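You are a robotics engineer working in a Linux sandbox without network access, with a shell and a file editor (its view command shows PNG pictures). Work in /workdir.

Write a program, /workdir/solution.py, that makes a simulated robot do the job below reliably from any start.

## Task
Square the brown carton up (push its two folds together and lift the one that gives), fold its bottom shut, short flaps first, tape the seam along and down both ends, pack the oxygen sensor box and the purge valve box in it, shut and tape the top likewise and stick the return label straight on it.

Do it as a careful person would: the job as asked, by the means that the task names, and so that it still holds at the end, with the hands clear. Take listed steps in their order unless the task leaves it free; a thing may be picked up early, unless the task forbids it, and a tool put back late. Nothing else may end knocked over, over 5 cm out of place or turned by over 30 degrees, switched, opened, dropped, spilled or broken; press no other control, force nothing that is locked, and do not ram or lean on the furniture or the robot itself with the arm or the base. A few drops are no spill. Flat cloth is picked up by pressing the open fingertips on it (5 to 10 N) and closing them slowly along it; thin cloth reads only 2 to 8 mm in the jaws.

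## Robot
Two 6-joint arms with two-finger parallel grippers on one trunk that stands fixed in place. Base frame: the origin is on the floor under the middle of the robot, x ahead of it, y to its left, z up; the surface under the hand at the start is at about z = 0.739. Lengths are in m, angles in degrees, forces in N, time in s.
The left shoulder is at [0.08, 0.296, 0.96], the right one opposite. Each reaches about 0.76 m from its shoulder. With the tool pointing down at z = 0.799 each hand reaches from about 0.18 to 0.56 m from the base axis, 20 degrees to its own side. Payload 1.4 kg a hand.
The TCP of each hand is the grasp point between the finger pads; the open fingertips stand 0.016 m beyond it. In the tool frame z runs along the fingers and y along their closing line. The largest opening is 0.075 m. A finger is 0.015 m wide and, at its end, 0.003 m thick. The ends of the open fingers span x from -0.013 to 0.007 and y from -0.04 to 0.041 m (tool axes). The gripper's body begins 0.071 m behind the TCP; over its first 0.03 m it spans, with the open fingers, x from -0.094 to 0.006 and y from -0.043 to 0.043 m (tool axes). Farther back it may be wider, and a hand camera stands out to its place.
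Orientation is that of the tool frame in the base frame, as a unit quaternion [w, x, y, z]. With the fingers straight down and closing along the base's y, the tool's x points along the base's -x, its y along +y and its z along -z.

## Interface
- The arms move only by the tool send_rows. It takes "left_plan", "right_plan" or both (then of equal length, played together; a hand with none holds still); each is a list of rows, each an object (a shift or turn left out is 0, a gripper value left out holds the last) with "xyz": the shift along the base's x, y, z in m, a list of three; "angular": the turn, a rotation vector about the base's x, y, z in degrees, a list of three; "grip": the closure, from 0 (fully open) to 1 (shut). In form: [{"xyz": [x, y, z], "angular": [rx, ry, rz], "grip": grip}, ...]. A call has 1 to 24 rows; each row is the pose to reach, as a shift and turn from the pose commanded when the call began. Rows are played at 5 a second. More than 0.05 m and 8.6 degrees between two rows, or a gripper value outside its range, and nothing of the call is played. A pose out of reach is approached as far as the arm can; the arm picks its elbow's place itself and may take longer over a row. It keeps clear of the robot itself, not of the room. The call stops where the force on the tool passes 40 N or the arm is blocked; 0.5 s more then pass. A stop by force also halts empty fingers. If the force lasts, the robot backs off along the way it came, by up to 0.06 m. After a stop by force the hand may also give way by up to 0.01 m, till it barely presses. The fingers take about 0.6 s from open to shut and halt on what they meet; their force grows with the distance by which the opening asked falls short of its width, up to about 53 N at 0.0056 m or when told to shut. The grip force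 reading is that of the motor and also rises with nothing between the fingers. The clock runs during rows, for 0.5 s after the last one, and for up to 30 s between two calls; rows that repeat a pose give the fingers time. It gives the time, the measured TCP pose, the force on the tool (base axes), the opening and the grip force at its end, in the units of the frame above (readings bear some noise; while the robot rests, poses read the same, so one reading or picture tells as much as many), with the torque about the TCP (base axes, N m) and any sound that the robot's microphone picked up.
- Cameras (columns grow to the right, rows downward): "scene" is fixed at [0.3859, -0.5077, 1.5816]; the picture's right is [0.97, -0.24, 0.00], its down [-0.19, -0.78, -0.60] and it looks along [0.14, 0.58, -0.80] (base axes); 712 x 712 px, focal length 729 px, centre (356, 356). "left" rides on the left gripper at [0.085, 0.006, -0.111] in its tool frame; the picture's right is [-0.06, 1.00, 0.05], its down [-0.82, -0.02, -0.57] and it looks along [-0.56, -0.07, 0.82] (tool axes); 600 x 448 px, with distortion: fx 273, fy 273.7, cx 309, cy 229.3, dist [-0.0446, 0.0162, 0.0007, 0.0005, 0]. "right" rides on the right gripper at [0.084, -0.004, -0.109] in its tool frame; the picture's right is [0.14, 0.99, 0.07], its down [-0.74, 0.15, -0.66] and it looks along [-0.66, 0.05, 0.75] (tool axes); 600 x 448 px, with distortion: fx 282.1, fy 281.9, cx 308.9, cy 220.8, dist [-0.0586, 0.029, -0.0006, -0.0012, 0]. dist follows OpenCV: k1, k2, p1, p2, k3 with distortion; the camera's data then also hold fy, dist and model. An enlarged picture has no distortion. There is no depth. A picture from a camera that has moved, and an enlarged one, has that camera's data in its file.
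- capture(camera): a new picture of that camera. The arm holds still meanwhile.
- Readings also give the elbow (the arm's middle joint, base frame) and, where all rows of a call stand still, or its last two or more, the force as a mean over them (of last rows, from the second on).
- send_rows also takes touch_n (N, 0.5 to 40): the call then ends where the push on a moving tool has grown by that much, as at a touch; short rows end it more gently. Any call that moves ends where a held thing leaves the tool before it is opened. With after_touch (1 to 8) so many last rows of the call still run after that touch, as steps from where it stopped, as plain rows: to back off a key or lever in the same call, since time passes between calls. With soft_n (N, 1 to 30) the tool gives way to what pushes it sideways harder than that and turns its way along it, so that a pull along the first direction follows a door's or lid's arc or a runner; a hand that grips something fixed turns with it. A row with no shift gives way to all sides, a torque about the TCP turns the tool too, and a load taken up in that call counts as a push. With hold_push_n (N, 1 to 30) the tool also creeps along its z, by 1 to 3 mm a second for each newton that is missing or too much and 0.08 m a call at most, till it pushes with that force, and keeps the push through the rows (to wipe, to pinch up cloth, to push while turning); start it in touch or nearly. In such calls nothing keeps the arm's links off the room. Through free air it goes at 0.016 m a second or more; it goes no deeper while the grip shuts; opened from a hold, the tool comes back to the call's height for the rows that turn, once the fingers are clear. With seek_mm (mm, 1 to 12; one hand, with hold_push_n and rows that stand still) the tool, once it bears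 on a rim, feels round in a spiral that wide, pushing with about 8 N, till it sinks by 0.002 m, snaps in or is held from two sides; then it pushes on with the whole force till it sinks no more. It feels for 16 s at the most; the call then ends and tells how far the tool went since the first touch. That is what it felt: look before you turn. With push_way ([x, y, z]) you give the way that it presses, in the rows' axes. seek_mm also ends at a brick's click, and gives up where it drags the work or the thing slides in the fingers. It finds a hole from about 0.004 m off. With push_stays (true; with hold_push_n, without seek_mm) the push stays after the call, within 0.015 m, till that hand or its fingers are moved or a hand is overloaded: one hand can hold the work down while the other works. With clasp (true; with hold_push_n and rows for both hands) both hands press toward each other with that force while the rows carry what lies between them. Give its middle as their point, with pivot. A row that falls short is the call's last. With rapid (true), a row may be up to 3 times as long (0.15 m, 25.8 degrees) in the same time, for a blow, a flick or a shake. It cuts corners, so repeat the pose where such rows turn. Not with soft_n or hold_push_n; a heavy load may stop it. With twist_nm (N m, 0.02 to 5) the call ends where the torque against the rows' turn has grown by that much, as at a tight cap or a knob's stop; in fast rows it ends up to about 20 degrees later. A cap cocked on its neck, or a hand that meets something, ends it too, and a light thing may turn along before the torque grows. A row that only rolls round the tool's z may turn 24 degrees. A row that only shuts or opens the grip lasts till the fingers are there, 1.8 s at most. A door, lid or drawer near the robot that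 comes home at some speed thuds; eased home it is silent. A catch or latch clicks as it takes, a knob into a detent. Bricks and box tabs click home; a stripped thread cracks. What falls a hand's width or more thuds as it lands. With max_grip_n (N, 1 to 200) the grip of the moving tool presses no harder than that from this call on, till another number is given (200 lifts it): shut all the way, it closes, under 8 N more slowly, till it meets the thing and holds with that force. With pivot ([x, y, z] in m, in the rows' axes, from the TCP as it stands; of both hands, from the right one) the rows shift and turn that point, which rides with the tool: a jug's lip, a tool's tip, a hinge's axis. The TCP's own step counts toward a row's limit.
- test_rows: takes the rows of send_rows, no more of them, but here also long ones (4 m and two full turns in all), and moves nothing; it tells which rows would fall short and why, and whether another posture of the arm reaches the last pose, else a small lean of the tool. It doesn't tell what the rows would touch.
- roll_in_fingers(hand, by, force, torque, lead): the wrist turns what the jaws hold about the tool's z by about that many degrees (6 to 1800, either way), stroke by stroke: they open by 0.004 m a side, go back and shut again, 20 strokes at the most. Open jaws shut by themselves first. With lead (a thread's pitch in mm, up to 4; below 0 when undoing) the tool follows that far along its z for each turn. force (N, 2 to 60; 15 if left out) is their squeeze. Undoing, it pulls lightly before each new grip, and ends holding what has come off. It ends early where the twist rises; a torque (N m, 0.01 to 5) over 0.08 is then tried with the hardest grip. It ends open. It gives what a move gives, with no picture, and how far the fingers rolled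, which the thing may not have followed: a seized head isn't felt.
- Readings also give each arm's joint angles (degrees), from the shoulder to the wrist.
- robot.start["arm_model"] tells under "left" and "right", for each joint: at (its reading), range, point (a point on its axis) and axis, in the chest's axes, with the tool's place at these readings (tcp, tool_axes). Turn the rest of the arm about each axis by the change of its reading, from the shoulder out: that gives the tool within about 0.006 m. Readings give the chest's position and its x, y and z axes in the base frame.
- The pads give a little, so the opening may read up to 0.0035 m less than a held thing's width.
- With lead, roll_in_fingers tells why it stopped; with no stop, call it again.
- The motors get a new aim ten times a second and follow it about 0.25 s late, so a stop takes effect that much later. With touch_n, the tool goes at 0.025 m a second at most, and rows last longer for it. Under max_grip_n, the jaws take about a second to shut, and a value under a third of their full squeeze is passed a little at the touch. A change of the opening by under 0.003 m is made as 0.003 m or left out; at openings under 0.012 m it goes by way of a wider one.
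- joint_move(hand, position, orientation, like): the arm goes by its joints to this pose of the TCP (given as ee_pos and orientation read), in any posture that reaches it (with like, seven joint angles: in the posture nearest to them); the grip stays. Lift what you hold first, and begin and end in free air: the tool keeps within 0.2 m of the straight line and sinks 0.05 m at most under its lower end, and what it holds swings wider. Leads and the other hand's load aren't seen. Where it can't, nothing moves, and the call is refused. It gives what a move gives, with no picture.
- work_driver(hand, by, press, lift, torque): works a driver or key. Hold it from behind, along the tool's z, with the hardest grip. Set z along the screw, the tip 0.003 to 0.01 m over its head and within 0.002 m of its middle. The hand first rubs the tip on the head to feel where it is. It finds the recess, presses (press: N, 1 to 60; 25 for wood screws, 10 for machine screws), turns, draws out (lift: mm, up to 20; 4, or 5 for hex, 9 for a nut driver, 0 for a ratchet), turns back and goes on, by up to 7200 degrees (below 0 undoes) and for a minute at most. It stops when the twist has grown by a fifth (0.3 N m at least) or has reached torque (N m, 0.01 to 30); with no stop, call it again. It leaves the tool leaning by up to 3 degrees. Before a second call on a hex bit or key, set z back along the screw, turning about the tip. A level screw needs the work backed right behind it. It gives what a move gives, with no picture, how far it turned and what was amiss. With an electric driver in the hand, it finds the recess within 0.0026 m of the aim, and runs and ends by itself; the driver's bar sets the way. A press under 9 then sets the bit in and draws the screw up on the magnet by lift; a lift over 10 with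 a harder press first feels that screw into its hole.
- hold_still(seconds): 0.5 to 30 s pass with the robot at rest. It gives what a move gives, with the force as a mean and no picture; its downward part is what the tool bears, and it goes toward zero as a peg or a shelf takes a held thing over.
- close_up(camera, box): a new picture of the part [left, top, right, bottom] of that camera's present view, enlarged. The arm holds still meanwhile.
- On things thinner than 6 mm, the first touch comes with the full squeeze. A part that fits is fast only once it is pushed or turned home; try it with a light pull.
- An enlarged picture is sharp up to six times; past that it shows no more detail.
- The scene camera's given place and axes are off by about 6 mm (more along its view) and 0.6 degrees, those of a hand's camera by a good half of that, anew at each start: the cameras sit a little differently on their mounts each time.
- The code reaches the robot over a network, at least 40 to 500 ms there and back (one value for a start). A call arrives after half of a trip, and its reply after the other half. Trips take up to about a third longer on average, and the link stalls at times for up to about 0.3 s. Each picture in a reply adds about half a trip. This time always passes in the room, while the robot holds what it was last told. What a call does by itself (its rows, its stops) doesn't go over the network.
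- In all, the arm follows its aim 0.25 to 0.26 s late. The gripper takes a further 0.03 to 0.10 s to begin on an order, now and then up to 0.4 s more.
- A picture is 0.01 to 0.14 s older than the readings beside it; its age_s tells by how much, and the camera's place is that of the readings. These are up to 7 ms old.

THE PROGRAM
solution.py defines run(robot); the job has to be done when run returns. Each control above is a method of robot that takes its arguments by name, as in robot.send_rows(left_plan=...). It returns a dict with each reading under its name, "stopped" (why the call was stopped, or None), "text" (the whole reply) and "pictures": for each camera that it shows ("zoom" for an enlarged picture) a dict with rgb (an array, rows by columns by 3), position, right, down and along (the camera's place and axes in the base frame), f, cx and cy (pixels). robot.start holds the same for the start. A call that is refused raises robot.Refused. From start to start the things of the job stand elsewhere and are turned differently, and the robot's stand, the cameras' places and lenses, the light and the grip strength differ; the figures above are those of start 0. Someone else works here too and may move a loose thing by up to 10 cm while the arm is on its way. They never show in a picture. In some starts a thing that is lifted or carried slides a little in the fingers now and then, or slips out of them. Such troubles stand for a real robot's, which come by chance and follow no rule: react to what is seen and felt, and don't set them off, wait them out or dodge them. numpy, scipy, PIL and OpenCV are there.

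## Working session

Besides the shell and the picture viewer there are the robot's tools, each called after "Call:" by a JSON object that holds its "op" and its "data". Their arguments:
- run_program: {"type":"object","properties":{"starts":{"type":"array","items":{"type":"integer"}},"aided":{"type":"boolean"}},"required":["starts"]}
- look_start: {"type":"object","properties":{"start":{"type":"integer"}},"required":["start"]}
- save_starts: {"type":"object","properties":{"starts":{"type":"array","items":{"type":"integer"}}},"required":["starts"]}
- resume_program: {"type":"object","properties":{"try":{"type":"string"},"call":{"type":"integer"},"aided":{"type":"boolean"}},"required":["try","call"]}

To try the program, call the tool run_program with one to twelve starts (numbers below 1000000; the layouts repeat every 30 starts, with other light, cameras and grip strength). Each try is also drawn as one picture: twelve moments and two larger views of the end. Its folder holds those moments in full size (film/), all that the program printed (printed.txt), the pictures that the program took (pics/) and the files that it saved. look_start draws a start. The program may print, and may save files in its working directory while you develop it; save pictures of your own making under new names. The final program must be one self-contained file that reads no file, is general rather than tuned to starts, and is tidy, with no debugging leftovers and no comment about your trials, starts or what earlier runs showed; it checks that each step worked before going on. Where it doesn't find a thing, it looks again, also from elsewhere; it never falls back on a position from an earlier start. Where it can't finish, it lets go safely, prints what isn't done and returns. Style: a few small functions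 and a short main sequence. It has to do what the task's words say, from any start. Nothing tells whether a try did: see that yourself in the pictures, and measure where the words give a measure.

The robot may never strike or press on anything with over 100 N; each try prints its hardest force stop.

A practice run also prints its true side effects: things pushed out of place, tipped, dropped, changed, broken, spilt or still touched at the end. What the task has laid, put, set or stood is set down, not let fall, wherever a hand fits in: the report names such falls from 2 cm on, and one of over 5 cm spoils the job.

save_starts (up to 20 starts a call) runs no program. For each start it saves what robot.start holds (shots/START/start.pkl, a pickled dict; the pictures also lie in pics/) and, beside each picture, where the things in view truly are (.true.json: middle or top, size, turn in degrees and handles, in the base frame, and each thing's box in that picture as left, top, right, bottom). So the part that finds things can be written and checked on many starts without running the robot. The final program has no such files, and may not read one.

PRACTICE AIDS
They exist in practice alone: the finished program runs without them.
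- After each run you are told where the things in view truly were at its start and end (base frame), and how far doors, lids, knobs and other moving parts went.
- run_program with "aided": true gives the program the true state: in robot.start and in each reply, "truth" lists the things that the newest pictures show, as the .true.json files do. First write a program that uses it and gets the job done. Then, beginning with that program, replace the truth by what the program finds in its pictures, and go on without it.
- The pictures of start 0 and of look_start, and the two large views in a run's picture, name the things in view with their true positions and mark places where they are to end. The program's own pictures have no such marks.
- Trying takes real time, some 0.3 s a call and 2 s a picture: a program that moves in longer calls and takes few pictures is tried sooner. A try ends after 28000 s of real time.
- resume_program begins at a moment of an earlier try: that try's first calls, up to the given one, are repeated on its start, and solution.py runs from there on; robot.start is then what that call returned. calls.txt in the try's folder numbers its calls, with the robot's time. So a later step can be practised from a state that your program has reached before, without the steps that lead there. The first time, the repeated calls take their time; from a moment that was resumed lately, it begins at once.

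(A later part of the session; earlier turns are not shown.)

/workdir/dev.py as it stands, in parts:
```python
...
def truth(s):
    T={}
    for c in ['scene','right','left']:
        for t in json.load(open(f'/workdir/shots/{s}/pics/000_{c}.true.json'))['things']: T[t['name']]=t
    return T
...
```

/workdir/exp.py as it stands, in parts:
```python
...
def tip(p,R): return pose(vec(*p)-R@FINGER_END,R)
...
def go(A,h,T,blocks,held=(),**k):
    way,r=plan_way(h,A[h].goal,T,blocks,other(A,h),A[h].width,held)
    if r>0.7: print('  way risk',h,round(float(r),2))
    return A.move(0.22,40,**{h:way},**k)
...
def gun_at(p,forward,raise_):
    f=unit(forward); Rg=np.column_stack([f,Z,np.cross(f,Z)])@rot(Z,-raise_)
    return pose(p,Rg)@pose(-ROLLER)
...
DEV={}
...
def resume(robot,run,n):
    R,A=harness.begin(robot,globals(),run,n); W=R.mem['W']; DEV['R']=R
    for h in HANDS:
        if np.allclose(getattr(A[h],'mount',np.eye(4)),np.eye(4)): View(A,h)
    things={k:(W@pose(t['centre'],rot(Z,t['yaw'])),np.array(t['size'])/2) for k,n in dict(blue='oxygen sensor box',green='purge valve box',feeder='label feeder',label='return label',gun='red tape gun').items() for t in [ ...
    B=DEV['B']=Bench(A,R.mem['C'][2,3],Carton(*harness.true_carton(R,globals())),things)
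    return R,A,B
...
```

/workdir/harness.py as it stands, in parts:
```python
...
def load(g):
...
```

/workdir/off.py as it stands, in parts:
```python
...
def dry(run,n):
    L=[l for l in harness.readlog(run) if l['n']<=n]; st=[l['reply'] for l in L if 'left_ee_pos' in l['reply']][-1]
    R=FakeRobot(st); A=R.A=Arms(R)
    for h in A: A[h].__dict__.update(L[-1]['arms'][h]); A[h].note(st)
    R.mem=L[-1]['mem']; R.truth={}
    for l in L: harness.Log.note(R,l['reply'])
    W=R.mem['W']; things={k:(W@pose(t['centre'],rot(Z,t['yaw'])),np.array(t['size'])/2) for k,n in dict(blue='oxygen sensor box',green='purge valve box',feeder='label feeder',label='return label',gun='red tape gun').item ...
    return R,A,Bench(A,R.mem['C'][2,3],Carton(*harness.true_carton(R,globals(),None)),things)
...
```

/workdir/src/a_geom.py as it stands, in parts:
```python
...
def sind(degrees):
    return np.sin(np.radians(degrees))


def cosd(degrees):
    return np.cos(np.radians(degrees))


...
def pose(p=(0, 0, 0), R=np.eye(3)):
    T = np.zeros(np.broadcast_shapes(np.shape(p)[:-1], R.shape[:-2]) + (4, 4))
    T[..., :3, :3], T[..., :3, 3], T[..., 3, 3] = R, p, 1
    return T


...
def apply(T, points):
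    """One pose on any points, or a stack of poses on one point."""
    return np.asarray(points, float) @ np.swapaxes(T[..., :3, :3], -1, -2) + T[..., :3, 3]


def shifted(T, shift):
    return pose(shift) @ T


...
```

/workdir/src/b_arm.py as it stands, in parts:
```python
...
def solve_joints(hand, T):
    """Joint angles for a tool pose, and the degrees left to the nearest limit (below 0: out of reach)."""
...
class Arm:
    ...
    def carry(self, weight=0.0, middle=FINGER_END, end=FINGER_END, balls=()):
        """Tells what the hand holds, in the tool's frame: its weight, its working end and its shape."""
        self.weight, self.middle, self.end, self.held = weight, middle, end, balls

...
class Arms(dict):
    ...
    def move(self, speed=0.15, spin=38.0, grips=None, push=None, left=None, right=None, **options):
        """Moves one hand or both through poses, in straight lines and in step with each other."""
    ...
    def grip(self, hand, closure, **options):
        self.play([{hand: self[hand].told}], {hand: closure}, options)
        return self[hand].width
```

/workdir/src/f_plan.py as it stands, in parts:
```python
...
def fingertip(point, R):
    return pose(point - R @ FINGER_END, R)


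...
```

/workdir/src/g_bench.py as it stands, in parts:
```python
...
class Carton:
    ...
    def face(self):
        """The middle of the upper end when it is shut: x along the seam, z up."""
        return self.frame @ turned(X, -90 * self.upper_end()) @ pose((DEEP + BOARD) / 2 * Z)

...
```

Call:
{"op": "resume_program", "data": {"try": "048_start0", "call": 111, "aided": true}}

```text
start 0: the program ran to its end; ended at 215 s after 17 calls; force stops 0; side effects: ship carton back bottom is still touched; ship carton front bottom is still touched; picture: runs/049_start0/film.png
truly, at the start (base frame, m): brown carton middle [0.465, -0.003, 0.741], turned -92.0 degrees; oxygen sensor box middle [0.473, 0.309, 0.757], turned 55.0 degrees; brown carton inside top [0.42, -0.001, 0.827], turned -92.0 degrees; purge valve box middle [0.351, 0.18, 0.76], turned -25.0 degrees; return label middle [0.58, 0.249, 0.814], turned -88.0 degrees; brown carton front bottom flap middle [0.371, 0.001, 0.741], turned to 0.0 degrees (shut 90.0, open 0.0); brown carton left bottom flap middle [0.376, 0.036, 0.748], turned to 0.0 degrees (shut 90.0, open 0.0); brown carton back bottom flap middle [0.364, -0.168, 0.751], turned to 0.0 degrees (shut 90.0, open 0.0); brown carton right bottom flap middle [0.366, -0.204, 0.744], turned to -0.0 degrees (shut 90.0, open 0.0); brown carton left wall middle [0.466, 0.033, 0.748], turned to 2.0 degrees (shut 90.0, open 0.0); brown carton back wall middle [0.458, -0.172, 0.751], turned to 178.0 degrees (shut 90.0, open 0.0); brown carton right wall middle [0.456, -0.208, 0.744], turned to 2.0 degrees (shut 90.0, open 0.0); brown carton left top flap middle [0.556, 0.029, 0.748], turned to 0.0 degrees (shut 90.0, open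 0.0); brown carton front top flap middle [0.558, -0.006, 0.741], turned to 0.0 degrees (shut 90.0, open 0.0); brown carton back top flap middle [0.551, -0.176, 0.751], turned to 0.0 degrees (shut 90.0, open 0.0); label feeder middle [0.606, 0.25, 0.776], turned -88.0 degrees
truly, at the end (base frame, m): brown carton middle [0.335, -0.058, 0.875], turned -68.0 degrees; oxygen sensor box middle [0.473, 0.309, 0.757], turned 55.0 degrees; brown carton inside top [0.415, -0.026, 0.92], turned -68.0 degrees; purge valve box middle [0.357, 0.227, 0.76], turned -2.0 degrees; return label middle [0.58, 0.249, 0.814], turned -88.0 degrees; brown carton front bottom flap middle [0.375, -0.042, 0.926], turned to 90.1 degrees (shut 90.0, open 0.0); brown carton back bottom flap middle [0.457, -0.013, 0.926], turned to 90.3 degrees (shut 90.0, open 0.0); brown carton left bottom flap middle [0.386, 0.045, 0.922], turned to 90.0 degrees (shut 90.0, open 0.0); brown carton right bottom flap middle [0.445, -0.1, 0.922], turned to 90.0 degrees (shut 90.0, open 0.0); brown carton back wall middle [0.497, 0.003, 0.875], turned to 91.1 degrees (shut 90.0, open 0.0); brown carton right wall middle [0.461, -0.141, 0.875], turned to 88.9 degrees (shut 90.0, open 0.0); brown carton back top flap middle [0.496, 0.002, 0.782], turned to 2.2 degrees (shut 90.0, open 0.0); brown carton front top flap middle [0.334, -0.058, 0.782], turned to -0.2 degrees (shut 90.0, open 0.0); brown carton right top flap middle [0.46, -0.141, 0.786], turned to 0.0 degrees (shut 90.0, open 0.0); label feeder middle [0.606, 0.25, 0.776], turned -88.0 degrees; leaflet middle [0.837, -0.071, 0.872], turned -88.0 degrees
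truly, parts that move: brown carton front bottom flap turns from 90 (shut) to 0 (open) degrees: 0 at the start, -2 to 90.3 on the way, 90.1 at the end; brown carton left bottom flap turns from 90 (shut) to 0 (open) degrees: 0 at the start, 0 to 158.9 on the way, 90 at the end; brown carton back bottom flap turns from 90 (shut) to 0 (open) degrees: 0 at the start, -1.5 to 90.3 on the way, 90.3 at the end; brown carton right bottom flap turns from 90 (shut) to 0 (open) degrees: -0 at the start, -1.3 to 160.5 on the way, 90 at the end; brown carton left wall turns from 90 (shut) to 0 (open) degrees: 2 at the start, 2 to 88.9 on the way, 88.9 at the end; brown carton back wall turns from 90 (shut) to 0 (open) degrees: 178 at the start, 91.1 to 178 on the way, 91.1 at the end; brown carton right wall turns from 90 (shut) to 0 (open) degrees: 2 at the start, 2 to 88.9 on the way, 88.9 at the end; brown carton left top flap turns from 90 (shut) to 0 (open) degrees: 0 at the start, 0 to 3 on the way, 2.9 at the end
  fold left 1.03
  bend 10 [17. 15.] [0.063 0.072] torque 0.45
  bend 34 [23. 32.] [0.061 0.054] torque 0.38
  bend 45 [37. 47.] [0.061 0.053] torque 0.46
  bend 60 [60. 67.] [0.059 0.052] torque 0.50
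  bend 82 [82. 95.] [0.058 0.053] torque 0.45
[121] long: off [-2  0  0] [ 0.1 -0.1  0.5] open 89 flaps [90 90 81 90  1  0  1  3] F [6 0 7] [-2 -2  7]
[126] held: off [0 0 0] [-0.1 -0.   0.5] open 89 flaps [90 90 90 90  0  0  2  3] F [ 1  1 11] [ 2  0 -1]
MARK long 128
```

```bash
cd /workdir && cat > tmp/t.py <<'E'
exec(open('/workdir/off.py').read())
top=0.74+0.189
K=[(0.1355,-0.05,88),(0.1355,0,85),(0.12,0.012,70),(0,0.012,60),(-0.12,0.012,50),(-0.1355,-0.05,35),(-0.1355,-0.05,55)]
for side in (-1,1):
  print('camera side',side)
  for h in range(-120,61,15):
    res=[]
    for x in (0.38,0.42,0.46):
      for y in (-0.2,-0.12,-0.04,0.04):
        for lean in (0,15,30,45):
            H=tip((-0.04,-0.0175,-0.014),aim([sind(lean),0,-cosd(lean)],side*X)); u=vec(cosd(h),sind(h),0)
            T=np.array([gun_at(vec(x,y,top+dz)+u*du,u,a)@H for du,dz,a in K])
            q,sp=solve_joints('right',T); res.append((round(float(sp.min())),x,y,lean,int(sp.argmin())))
    res.sort(reverse=True); print(h,res[:2],[r for r in res if r[1]==0.42 and r[2]==-0.04][:1],sum(r[0]>5 for r in res))
E
python3 tmp/t.py
```

```text
camera side -1
-120 [(-42, 0.38, -0.2, 15, 1), (-48, 0.38, -0.2, 30, 5)] [(-60, 0.42, -0.04, 0, 0)] 0
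-105 [(-52, 0.38, -0.12, 30, 5), (-52, 0.38, -0.12, 15, 2)] [(-60, 0.42, -0.04, 0, 0)] 0
-90 [(-50, 0.38, -0.2, 30, 3), (-55, 0.46, -0.2, 45, 2)] [(-56, 0.42, -0.04, 30, 5)] 0
-75 [(-49, 0.42, -0.2, 15, 0), (-49, 0.38, -0.2, 15, 6)] [(-60, 0.42, -0.04, 30, 0)] 0
-60 [(-41, 0.42, -0.2, 15, 0), (-41, 0.38, -0.2, 15, 6)] [(-54, 0.42, -0.04, 15, 0)] 0
-45 [(-31, 0.42, -0.2, 15, 6), (-32, 0.46, -0.2, 15, 0)] [(-47, 0.42, -0.04, 15, 0)] 0
-30 [(-20, 0.46, -0.2, 15, 6), (-21, 0.46, -0.2, 30, 6)] [(-38, 0.42, -0.04, 30, 6)] 0
-15 [(-6, 0.46, -0.2, 15, 1), (-10, 0.42, -0.2, 15, 5)] [(-26, 0.42, -0.04, 30, 6)] 0
0 [(-8, 0.38, -0.12, 15, 5), (-11, 0.42, -0.12, 15, 1)] [(-12, 0.42, -0.04, 15, 6)] 0
15 [(-15, 0.38, 0.04, 15, 1), (-21, 0.38, -0.04, 15, 1)] [(-41, 0.42, -0.04, 15, 1)] 0
30 [(-50, 0.38, -0.2, 45, 1), (-51, 0.38, -0.2, 30, 1)] [(-74, 0.42, -0.04, 30, 1)] 0
45 [(-59, 0.38, -0.2, 45, 1), (-61, 0.38, -0.2, 30, 1)] [(-93, 0.42, -0.04, 45, 1)] 0
60 [(-65, 0.38, -0.2, 45, 3), (-74, 0.38, -0.12, 45, 1)] [(-105, 0.42, -0.04, 45, 1)] 0
camera side 1
-120 [(7, 0.42, -0.2, 0, 5), (4, 0.38, -0.2, 0, 5)] [(-52, 0.42, -0.04, 0, 5)] 1
-105 [(19, 0.46, -0.2, 0, 5), (15, 0.42, -0.2, 0, 5)] [(-26, 0.42, -0.04, 0, 5)] 5
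-90 [(28, 0.46, -0.2, 0, 5), (24, 0.46, -0.12, 0, 5)] [(4, 0.42, -0.04, 0, 5)] 10
-75 [(33, 0.46, -0.12, 0, 5), (33, 0.46, -0.2, 0, 5)] [(26, 0.42, -0.04, 0, 5)] 20
-60 [(40, 0.46, -0.04, 0, 5), (37, 0.46, 0.04, 0, 5)] [(36, 0.42, -0.04, 0, 5)] 35
-45 [(40, 0.46, -0.12, 15, 0), (39, 0.46, 0.04, 0, 5)] [(34, 0.42, -0.04, 15, 5)] 41
-30 [(40, 0.42, 0.04, 15, 1), (39, 0.38, 0.04, 15, 5)] [(36, 0.42, -0.04, 15, 5)] 28
-15 [(30, 0.38, 0.04, 15, 1), (23, 0.46, 0.04, 0, 1)] [(17, 0.42, -0.04, 15, 5)] 13
0 [(7, 0.42, 0.04, 0, 5), (6, 0.38, 0.04, 0, 5)] [(-2, 0.42, -0.04, 0, 5)] 2
15 [(-1, 0.38, 0.04, 0, 5), (-2, 0.38, -0.04, 0, 0)] [(-52, 0.42, -0.04, 15, 1)] 0
30 [(-54, 0.38, -0.2, 45, 1), (-57, 0.38, -0.2, 30, 1)] [(-83, 0.42, -0.04, 45, 1)] 0
45 [(-59, 0.38, -0.2, 45, 1), (-66, 0.38, -0.2, 30, 2)] [(-96, 0.42, -0.04, 45, 1)] 0
60 [(-61, 0.38, -0.2, 45, 1), (-73, 0.38, -0.12, 45, 1)] [(-103, 0.42, -0.04, 45, 1)] 0
```

```bash
cd /workdir && cat > src/j_tape.py <<'E'


# -------------------------------------------------------------------- taping

ROLLER, ROLLER_RADIUS = vec(0.1425, -0.051, 0), 0.012
GUN_BALLS = np.array([(0.04 + 0.026 * cosd(a), 0.009 + 0.026 * sind(a), 0, 0.032) for a in range(0, 360, 60)]
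                     + [(x, -0.0175, 0, 0.02) for x in (-0.135, -0.1, -0.065)]
                     + [(0.105, -0.03, 0, 0.028), (0.1425, -0.051, 0.014, 0.013), (0.1425, -0.051, -0.014, 0.013)])


def gun_grasp(camera_way):
    """The hand's pose on the gun's handle, with its camera toward the roller (1) or away from it (-1)."""
    return fingertip(vec(-0.04 + 0.008 * camera_way, -0.0175, -0.016), aim(vec(0.35 - 0.25 * camera_way, 0, -1), camera_way * X))


def take_gun(bench, camera_way):
    arms, grasp = bench.arms, gun_grasp(camera_way)
    bench.go("right", shifted(bench.gun @ grasp, 0.07 * Z), 0.3)
    arms.move(0.08, right=bench.gun @ grasp)
    print("gun width", arms.grip("right", 1))
    arms["right"].carry(4.4, apply(inv(grasp), 0.02 * X), apply(inv(grasp), ROLLER),
                        np.c_[apply(inv(grasp), GUN_BALLS[:, :3]), GUN_BALLS[:, 3]])
    bench.things.pop("gun", None)
    arms.move(0.1, right=shifted(bench.gun @ grasp, 0.06 * Z))
    return grasp


def put_gun(bench, grasp, place):
    arms = bench.arms
    bench.go("right", shifted(place @ grasp, 0.05 * Z))
    arms.move(0.06, right=place @ grasp)
    arms["right"].carry()
    arms.move(right=place @ grasp)
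    arms.grip("right", 0.3)
    arms.move(right=shifted(place @ grasp, 0.08 * Z))
    bench.gun, bench.things["gun"] = place, (place, vec(0.154, 0.063, 0.029))
E
cat > tmp/e.py <<'E'
def ex(R,A,B):
    B.gun=R.mem['W']@pose((0.543,-0.431,0.768),rot(Z,33))
    g=take_gun(B,-1); put_gun(B,g,pose((0.45,-0.42,B.gun[2,3]),rot(Z,70))); R.mem['gun']=B.gun
    if 'R' in DEV: R.capture(camera='right'); print(R.truth['red tape gun']); mark(R,'parked')
    g=take_gun(B,1); F=B.carton.face()
    def Q(u,z,a): return gun_at(apply(F,(u,0,z)),F[:3,0],a)@g
    B.go('right',Q(0.16,-0.05,100)); print(solve_joints('right',A['right'].goal))
    if 'R' in DEV:
        for c in ('scene','left','right'): R.capture(camera=c)
        t=R.truth['red tape gun']; print(t,apply(g@inv(A['right'].at())@R.mem['W'],[t['centre'],t['handles'][0]])); mark(R,'gun')
E
cat > solution.py <<'E'
import sys; sys.path.insert(0,'/workdir')
import harness,dev; harness.load(globals()); exec(open('/workdir/exp.py').read()); exec(open('/workdir/tmp/e.py').read())
def run(robot):
    ex(*resume(robot,*FROM))
E
cat > dry.py <<'E'
exec(open('/workdir/off.py').read()); exec(open('/workdir/tmp/e.py').read())
def mark(*a): pass
ex(*dry(*FROM))
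E
echo "FROM=('049_start0',128)" >> tmp/e.py; python3 dry.py
```

```text
  way right 0.00
gun width 0.0
  way right 0.00
  way right 0.00
gun width 0.0
  way right 0.00
(array([  0.441,  -5.499, 136.067, -34.455, -23.03 ,   7.604]), np.float64(38.933317901472066))
```

```bash
cd /workdir && ls && wc -l src/*.py && cat solution.py && cat tmp/e.py && cat exp.py
```

```text
__pycache__
dev.py
dry.py
exp.py
harness.py
lg.py
off.py
pics
runs
sheet.py
shots
solution.py
src
start0
tmp
v.sh
  121 src/a_geom.py
  214 src/b_arm.py
   56 src/c2_shapes.py
  127 src/c_camera.py
   18 src/d_survey.py
  108 src/e_fit.py
   95 src/f_plan.py
   90 src/g_bench.py
   94 src/h_turn.py
   87 src/i_flaps.py
   36 src/j_tape.py
 1046 total
import sys; sys.path.insert(0,'/workdir')
import harness,dev; harness.load(globals()); exec(open('/workdir/exp.py').read()); exec(open('/workdir/tmp/e.py').read())
def run(robot):
    ex(*resume(robot,*FROM))
def ex(R,A,B):
    B.gun=R.mem['W']@pose((0.543,-0.431,0.768),rot(Z,33))
    g=take_gun(B,-1); put_gun(B,g,pose((0.45,-0.42,B.gun[2,3]),rot(Z,70))); R.mem['gun']=B.gun
    if 'R' in DEV: R.capture(camera='right'); print(R.truth['red tape gun']); mark(R,'parked')
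    g=take_gun(B,1); F=B.carton.face()
    def Q(u,z,a): return gun_at(apply(F,(u,0,z)),F[:3,0],a)@g
    B.go('right',Q(0.16,-0.05,100)); print(solve_joints('right',A['right'].goal))
    if 'R' in DEV:
        for c in ('scene','left','right'): R.capture(camera=c)
        t=R.truth['red tape gun']; print(t,apply(g@inv(A['right'].at())@R.mem['W'],[t['centre'],t['handles'][0]])); mark(R,'gun')
FROM=('049_start0',128)
# helpers for experiments; exec'd into solution globals
import time,pickle
from harness import state,mark
def tip(p,R): return pose(vec(*p)-R@FINGER_END,R)
def other(A,h): o=A[OTHER[h]]; return arm_balls(o.hand,solve_joints(o.hand,o.goal)[0],o.width)
def fat(blocks,d=0.008): return [(T,h+d) for T,h in blocks]
def go(A,h,T,blocks,held=(),**k):
    way,r=plan_way(h,A[h].goal,T,blocks,other(A,h),A[h].width,held)
    if r>0.7: print('  way risk',h,round(float(r),2))
    return A.move(0.22,40,**{h:way},**k)
ROLLER=vec(0.1425,-0.051,0)
def gun_at(p,forward,raise_):
    f=unit(forward); Rg=np.column_stack([f,Z,np.cross(f,Z)])@rot(Z,-raise_)
    return pose(p,Rg)@pose(-ROLLER)
def look_from(A,h,cam,P,env,M):
    def T(x): return pose(cam,leaning(*x.T))@pose(-M[:3,3])
    x,c=search(lambda x:risk(h,T(x),env,other(A,h),touching=0)+8*(1-((T(x)@M)[:,:3,:3]@unit([0,-0.42,1]))@unit(P-cam)),(-60,-120,-170),(120,120,170))
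    if c>0.5: print('  look cost',c)
    go(A,h,T(x),env)
def zoom(R,A,h,P,half=70):
    v=View(A,h); p=np.clip(v.pixels(P),half,(600-half,448-half)); return R.close_up(camera=h,box=[int(a) for a in (p[0]-half,p[1]-half*.75,p[0]+half,p[1]+half*.75)])
DEV={}
def note(what,hand,value,least=0.0):
    if value>=least: print(f'  {what} {hand} {value:.2f}')
def cdiff(a,b):
    d=difference(a.frame,b.frame); return f"d {(d[:3]*1000).round()} {d[3:].round(1)} open {a.opening-b.opening:.1f} flaps {(a.flaps-b.flaps).round()}"
def probe(tag,expect=None):
    R=DEV.get('R')
    if R is None or not R.truth: return
    t=Carton(*harness.true_carton(R,globals())); e=expect or DEV['B'].carton; d=difference(t.frame,e.frame)
    print(f"[{R.n}] {tag}: off {(d[:3]*1000).round().astype(int)} {d[3:].round(1)} open {t.opening:.0f} flaps {t.flaps.round().astype(int)}",'F',*[R.A[h].force.round().astype(int) for h in HANDS]); return t
def resume(robot,run,n):
    R,A=harness.begin(robot,globals(),run,n); W=R.mem['W']; DEV['R']=R
    for h in HANDS:
        if np.allclose(getattr(A[h],'mount',np.eye(4)),np.eye(4)): View(A,h)
    things={k:(W@pose(t['centre'],rot(Z,t['yaw'])),np.array(t['size'])/2) for k,n in dict(blue='oxygen sensor box',green='purge valve box',feeder='label feeder',label='return label',gun='red tape gun').items() for t in [R.truth.get(n)] if t}
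    B=DEV['B']=Bench(A,R.mem['C'][2,3],Carton(*harness.true_carton(R,globals())),things)
    return R,A,B
def sync(B): B.carton=Carton(*harness.true_carton(DEV['R'],globals()))
```

```bash
cd /workdir && cat src/a_geom.py src/b_arm.py
```

```text
import numpy as np
import cv2
from scipy.optimize import least_squares
from scipy.spatial.transform import Rotation

HANDS = ("left", "right")
X, Y, Z = np.eye(3)


class Failed(Exception):
    """A step of the job could not be done."""


# ------------------------------------- geometry (for single items and for stacks)

def vec(*values):
    return np.stack(np.broadcast_arrays(*values), axis=-1).astype(float)


def length(v):
    return np.linalg.norm(v, axis=-1)


def unit(v):
    return np.asarray(v, float) / length(v)[..., None]


def sind(degrees):
    return np.sin(np.radians(degrees))


def cosd(degrees):
    return np.cos(np.radians(degrees))


def angle_of(y, x):
    return np.degrees(np.arctan2(y, x))


def heading(v):
    return angle_of(v[..., 1], v[..., 0])


def wrap(degrees, period=360.0):
    return (degrees + period / 2) % period - period / 2


def from_turn(turn):
    turn = np.radians(np.asarray(turn, float))
    return Rotation.from_rotvec(turn.reshape(-1, 3)).as_matrix().reshape(turn.shape + (3,))


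def turn_of(R):
    return np.degrees(Rotation.from_matrix(R.reshape(-1, 3, 3)).as_rotvec()).reshape(R.shape[:-1])


def rot(axis, degrees):
    return from_turn(unit(axis) * np.asarray(degrees, float)[..., None])


def pose(p=(0, 0, 0), R=np.eye(3)):
    T = np.zeros(np.broadcast_shapes(np.shape(p)[:-1], R.shape[:-2]) + (4, 4))
    T[..., :3, :3], T[..., :3, 3], T[..., 3, 3] = R, p, 1
    return T


def turned(axis, degrees):
    return pose(R=rot(axis, degrees))


def inv(T):
    return np.linalg.inv(T)


def apply(T, points):
    """One pose on any points, or a stack of poses on one point."""
    return np.asarray(points, float) @ np.swapaxes(T[..., :3, :3], -1, -2) + T[..., :3, 3]


def shifted(T, shift):
    return pose(shift) @ T


def difference(T, origin):
    return np.r_[T[:3, 3] - origin[:3, 3], turn_of(T[:3, :3] @ origin[:3, :3].T)]


def blend(A, B, share):
    step = share * difference(B, A)
    return pose(A[:3, 3] + step[:3], from_turn(step[3:]) @ A[:3, :3])


def aim(fingers, camera_side):
    """Tool axes with z along `fingers` and x as near to `camera_side` as that allows."""
    y = unit(np.cross(fingers, camera_side))
    z = np.broadcast_to(unit(fingers), y.shape)
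    return np.stack([np.cross(y, z), y, z], axis=-1)


def fit(misses, start, spread, scales, guess=None):
    """Least squares that shrug off outliers, coarse to fine; `spread` tells how far `start` may be off."""
    x, spread = np.array(start if guess is None else guess, float), np.asarray(spread, float)
    for scale in scales:
        miss = misses(x)
        slope = np.column_stack([(misses(x + step) - miss) * 1e3 for step in np.diag(spread * 1e-3)])
        weight = 1 / (scale ** 2 + miss ** 2)
        normal = slope.T @ (slope * weight[:, None]) + np.eye(len(x))
        x -= spread * np.linalg.solve(normal, slope.T @ (miss * weight) + (x - start) / spread)
    return x


def search(cost, low, high, count=300, rounds=7):
    """The values between two bounds that cost least: tried at random, then ever closer around the best."""
    dice, low, high = np.random.default_rng(0), np.array(low, float), np.array(high, float)
    tried = dice.uniform(low, high, (2 * count, len(low)))
    for k in range(rounds):
        costs = cost(tried)
        best = tried[np.argsort(costs)[:12]]
        scatter = dice.normal(size=(count, len(low))) * (high - low) * 0.14 * 0.65 ** k * dice.uniform(0.3, 1, (count, 1))
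        tried = np.r_[best, np.clip(best[dice.integers(12, size=count)] + scatter, low, high)]
    return best[0], costs.min()


# ---------------------------------------------------------------- kinematics

SIDE = {"left": 1.0, "right": -1.0}
OTHER = {"left": "right", "right": "left"}
SHOULDER_AHEAD, UPPER_ARM, FOREARM, WRIST_LINK = 0.02, 0.264, vec(0.245, 0, 0.06), 0.074
WRIST_TO_TCP = vec(0.044, 0, 0.1663)
FINGER_END = vec(0, 0, 0.016)
TOOL_AT_ZERO = np.column_stack([-Z, Y, X])
JOINT_AXES = (Z, Y, Y, Y, -Z, X)
JOINT_LOW, JOINT_HIGH = vec(-148, -88, 2, -88, -88, -118), vec(173, 118, 175, 88, 88, 118)
LINK_MASSES = ((1, 1.4, (0, 0, 0.13)), (2, 1.0, (0.12, 0, 0.05)), (3, 0.45, (0.06, 0, 0.03)),
               (4, 0.4, (0.03, 0, 0)), (6, 0.65, (-0.03, 0, -0.09)))
JOINT_STIFFNESS = np.radians(vec(78, 78, 78, 10.5, 10.5, 10.5))


def arm_foot(hand):
    return vec(0.06, 0.3 * SIDE[hand], 0.96)


def link_frames(hand, q):
    """Frames at the six joints and at the TCP; q is counted alike on both arms."""
    frames = [pose(arm_foot(hand))]
    shifts = (0 * X, SHOULDER_AHEAD * X, UPPER_ARM * Z, FOREARM, WRIST_LINK * X, 0 * X)
    for shift, axis, angle in zip(shifts, JOINT_AXES, np.moveaxis(q - vec(0, 0, 90, 0, 0, 0), -1, 0)):
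        frames.append(frames[-1] @ pose(shift, rot(axis, angle)))
    return frames[1:] + [frames[-1] @ pose(TOOL_AT_ZERO @ WRIST_TO_TCP, TOOL_AT_ZERO)]


def tool_pose(hand, q):
    return link_frames(hand, q)[-1]


def solve_joints(hand, T):
    """Joint angles for a tool pose, and the degrees left to the nearest limit (below 0: out of reach)."""
    wrist = apply(T, -WRIST_TO_TCP) - arm_foot(hand)
    yaw = heading(wrist)
    R = rot(Z, -yaw) @ T[..., :3, :3] @ TOOL_AT_ZERO.T
    pitch = wrap(angle_of(-R[..., 2, 0], R[..., 0, 0]) - 60) + 60
    swing = -np.degrees(np.arcsin(np.clip(R[..., 1, 0], -1, 1)))
    roll = angle_of(-R[..., 1, 2], R[..., 1, 1])
    out = length(wrist[..., :2]) - SHOULDER_AHEAD - WRIST_LINK * cosd(pitch)
    up = wrist[..., 2] + WRIST_LINK * sind(pitch)
    span, fore = np.hypot(out, up), length(FOREARM)
    bend = np.degrees(np.arccos(np.clip((span ** 2 - UPPER_ARM ** 2 - fore ** 2) / (2 * UPPER_ARM * fore), -1, 1)))
    lean = angle_of(out, up) - angle_of(fore * sind(bend), UPPER_ARM + fore * cosd(bend))
    elbow = bend + angle_of(FOREARM[2], FOREARM[0])
    q = vec(yaw, lean, elbow, pitch + 90 - lean - elbow, swing, roll)
    return q, np.minimum(np.minimum(q - JOINT_LOW, JOINT_HIGH - q).min(-1), (UPPER_ARM + fore - 0.002 - span) * 500)


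def within_reach(hand, T):
    """The pose itself, or the nearest one that keeps the joints off their limits."""
    q, spare = solve_joints(hand, T)
    if spare >= 1:
        return T
    low, high = np.maximum(JOINT_LOW + 1.5, vec(-180, -180, 29, -180, -180, -180)), JOINT_HIGH - 1.5

    def miss(joints):
        return difference(tool_pose(hand, joints), T) * vec(1000, 1000, 1000, 0.5, 0.5, 0.5)

    return tool_pose(hand, least_squares(miss, np.clip(q, low + 1, high - 1), bounds=(low, high), xtol=1e-4).x)


def joint_torques(frames, point, force, link=5):
    """What a force at a point of a link does to the joints before it."""
    axes = np.array([F[:3, :3] @ axis for F, axis in zip(frames, JOINT_AXES)])
    levers = point - np.array([F[:3, 3] for F in frames[:6]])
    return np.sum(np.cross(levers, force) * axes, axis=1) * (np.arange(6) <= link)


def weight_torques(frames):
    return sum(joint_torques(frames, apply(frames[link], at), -9.81 * mass * Z, link) for link, mass, at in LINK_MASSES)


def joint_give(load, way):
    """Degrees by which the links lie off their motors: they sag under load and have some play."""
    return (vec(0.04, 0.045, 0.01, 0.2, 0.25, 0.6) * load + vec(0, 0, 0, 0.08, 0.15, 0.03) * np.tanh(load / 0.05)
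            - vec(0.18, 0.04, 0, 0, 0.04, 0.03) * way)


def joint_lag(load, way):
    """Degrees by which friction keeps the motors behind their aim."""
    return way * (vec(0.25, 0.23, 0.48, 0.18, 0.44, 0.4) + vec(0, 0.055, 0, 0.22, 0, 0) * abs(load)) \
        - vec(0, 0.018, 0.008, 0, 0, 0) * load


def read_joints(reply, hand):
    a, s = reply[hand + "_joint angles"], -SIDE[hand]
    return vec(s * a[0], a[1], a[3], a[4], s * (a[5] - 90), s * a[6])


def read_pose(reply, hand):
    w, x, y, z = reply[hand + "_orientation"]
    return pose(reply[hand + "_ee_pos"], Rotation.from_quat([x, y, z, w]).as_matrix())


def camera_pose(picture):
    axes = np.column_stack([picture[axis] for axis in ("right", "down", "along")])
    return pose(picture["position"], Rotation.from_matrix(axes).as_matrix())


# -------------------------------------------------------------------- motion

def too_long(step):
    return length(step[:3]) > 0.0495 or length(step[3:]) > 8.55


class Arm:
    """What is known of one arm: its errors, where it is meant to be and what it was told."""

    def __init__(self, hand, reply):
        self.hand, self.zero, self.eye, self.stand = hand, np.zeros(6), np.eye(4), np.eye(4)
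        self.way, self.trim, self.push = np.zeros(6), np.zeros(6), np.zeros(3)
        self.told = self.goal = read_pose(reply, hand)
        self.mount = np.eye(4)
        self.carry()
        self.note(reply)

    def carry(self, weight=0.0, middle=FINGER_END, end=FINGER_END, balls=()):
        """Tells what the hand holds, in the tool's frame: its weight, its working end and its shape."""
        self.weight, self.middle, self.end, self.held = weight, middle, end, balls

    def burden(self, frames):
        return joint_torques(frames, apply(frames[6], self.middle), -self.weight * Z) \
            + joint_torques(frames, apply(frames[6], self.end), -self.push)

    def note(self, reply):
        self.read = read_pose(reply, self.hand)
        self.force, self.width = np.array(reply[self.hand + "_wrist_force"]), reply[self.hand + "_grip_width"]

    def joints(self):
        """The links' true angles, but for the errors of their zeros."""
        q = solve_joints(self.hand, self.read)[0]
        frames = link_frames(self.hand, q)
        return q + joint_give(weight_torques(frames) + self.burden(frames), self.way)

    def at(self):
        return self.stand @ tool_pose(self.hand, self.joints() + self.zero)

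    def order_for(self, T, push):
        """The pose to ask for, so that the hand truly gets to T and pushes with that force there."""
        q, before = (solve_joints(self.hand, inv(self.stand) @ place)[0] for place in (T, self.goal))
        frames = link_frames(self.hand, q)
        self.way = np.clip(self.way + (q - before) / 0.12, -1, 1)
        self.goal, self.push = T, push
        burden = self.burden(frames)
        load = weight_torques(frames) + burden
        motors = q - self.zero - joint_give(load, self.way) + joint_lag(load, self.way) - burden / JOINT_STIFFNESS + self.trim
        return within_reach(self.hand, tool_pose(self.hand, motors))


class Arms(dict):
    """Moves the hands through true poses in the base frame."""

    def __init__(self, robot):
        super().__init__({hand: Arm(hand, robot.start) for hand in HANDS})
        self.robot = robot

    def play(self, waiting, grips, options):
        """Sends rows of ordered poses; gives the reason if that was stopped."""
        hands = list(waiting[0])
        while waiting:
            origin = {hand: self[hand].told for hand in hands}
            plans, last = {hand: [] for hand in hands}, {hand: np.zeros(6) for hand in hands}
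            while waiting and all(len(plans[hand]) < 24 and length(last[hand][3:]) < 160 for hand in hands):
                row = {hand: difference(T, origin[hand]) for hand, T in waiting[0].items()}
                if any(too_long(row[hand] - last[hand]) for hand in hands):
                    waiting.insert(0, {hand: blend(self[hand].told, T, 0.5) for hand, T in waiting[0].items()})
                    continue
                for hand, T in waiting.pop(0).items():
                    self[hand].told, last[hand] = T, row[hand]
                    closure = {"grip": float(grips[hand])} if grips and hand in grips else {}
                    plans[hand].append({"xyz": row[hand][:3].tolist(), "angular": row[hand][3:].tolist(), **closure})
            self.reply = self.robot.send_rows(**{hand + "_plan": rows for hand, rows in plans.items()}, **options)
            for arm in self.values():
                arm.note(self.reply)
            stopped = self.reply["stopped"] or ("out of reach" if "out of reach" in self.reply["text"] else None)
            if stopped:
                for hand in hands:
                    self[hand].told, self[hand].goal, self[hand].push = self[hand].read, self[hand].at(), np.zeros(3)
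                return stopped
        return None

    def move(self, speed=0.15, spin=38.0, grips=None, push=None, left=None, right=None, **options):
        """Moves one hand or both through poses, in straight lines and in step with each other."""
        goals = {hand: [goal] if isinstance(goal, np.ndarray) else list(goal)
                 for hand, goal in zip(HANDS, (left, right)) if goal is not None}
        paths = {hand: [self[hand].goal] for hand in goals}
        for k in range(max(len(goal) for goal in goals.values())):
            legs = {hand: (paths[hand][-1], goal[min(k, len(goal) - 1)]) for hand, goal in goals.items()}
            gaps = [difference(B, A) for A, B in legs.values()]
            seconds = max(max(length(gap[:3]) / speed, length(gap[3:]) / spin) for gap in gaps)
            steps = max(1, int(np.ceil(5 * seconds - 1e-6)))
            for hand, (A, B) in legs.items():
                paths[hand] += [blend(A, B, (i + 1) / steps) for i in range(steps)]
        orders = {}
        for hand, path in paths.items():
            forces = np.linspace(self[hand].push, (push or {}).get(hand, np.zeros(3)), len(path))
            orders[hand] = [self[hand].order_for(T, force) for T, force in zip(path[1:], forces[1:])]
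        return self.play([dict(zip(orders, row)) for row in zip(*orders.values())], grips, options)

    def swing(self, grips=None, **goals):
        """Goes to poses through free air, turning all joints evenly."""
        ends = {hand: [solve_joints(hand, T)[0] for T in (self[hand].goal, goal)] for hand, goal in goals.items()}
        steps = max(2, int(max(np.abs(b - a).max() for a, b in ends.values()) / 20) + 1)
        return self.move(0.22, 40, grips, **{
            hand: [tool_pose(hand, a + (b - a) * i / steps) for i in range(1, steps)] + [goals[hand]]
            for hand, (a, b) in ends.items()})

    def grip(self, hand, closure, **options):
        self.play([{hand: self[hand].told}], {hand: closure}, options)
        return self[hand].width
```

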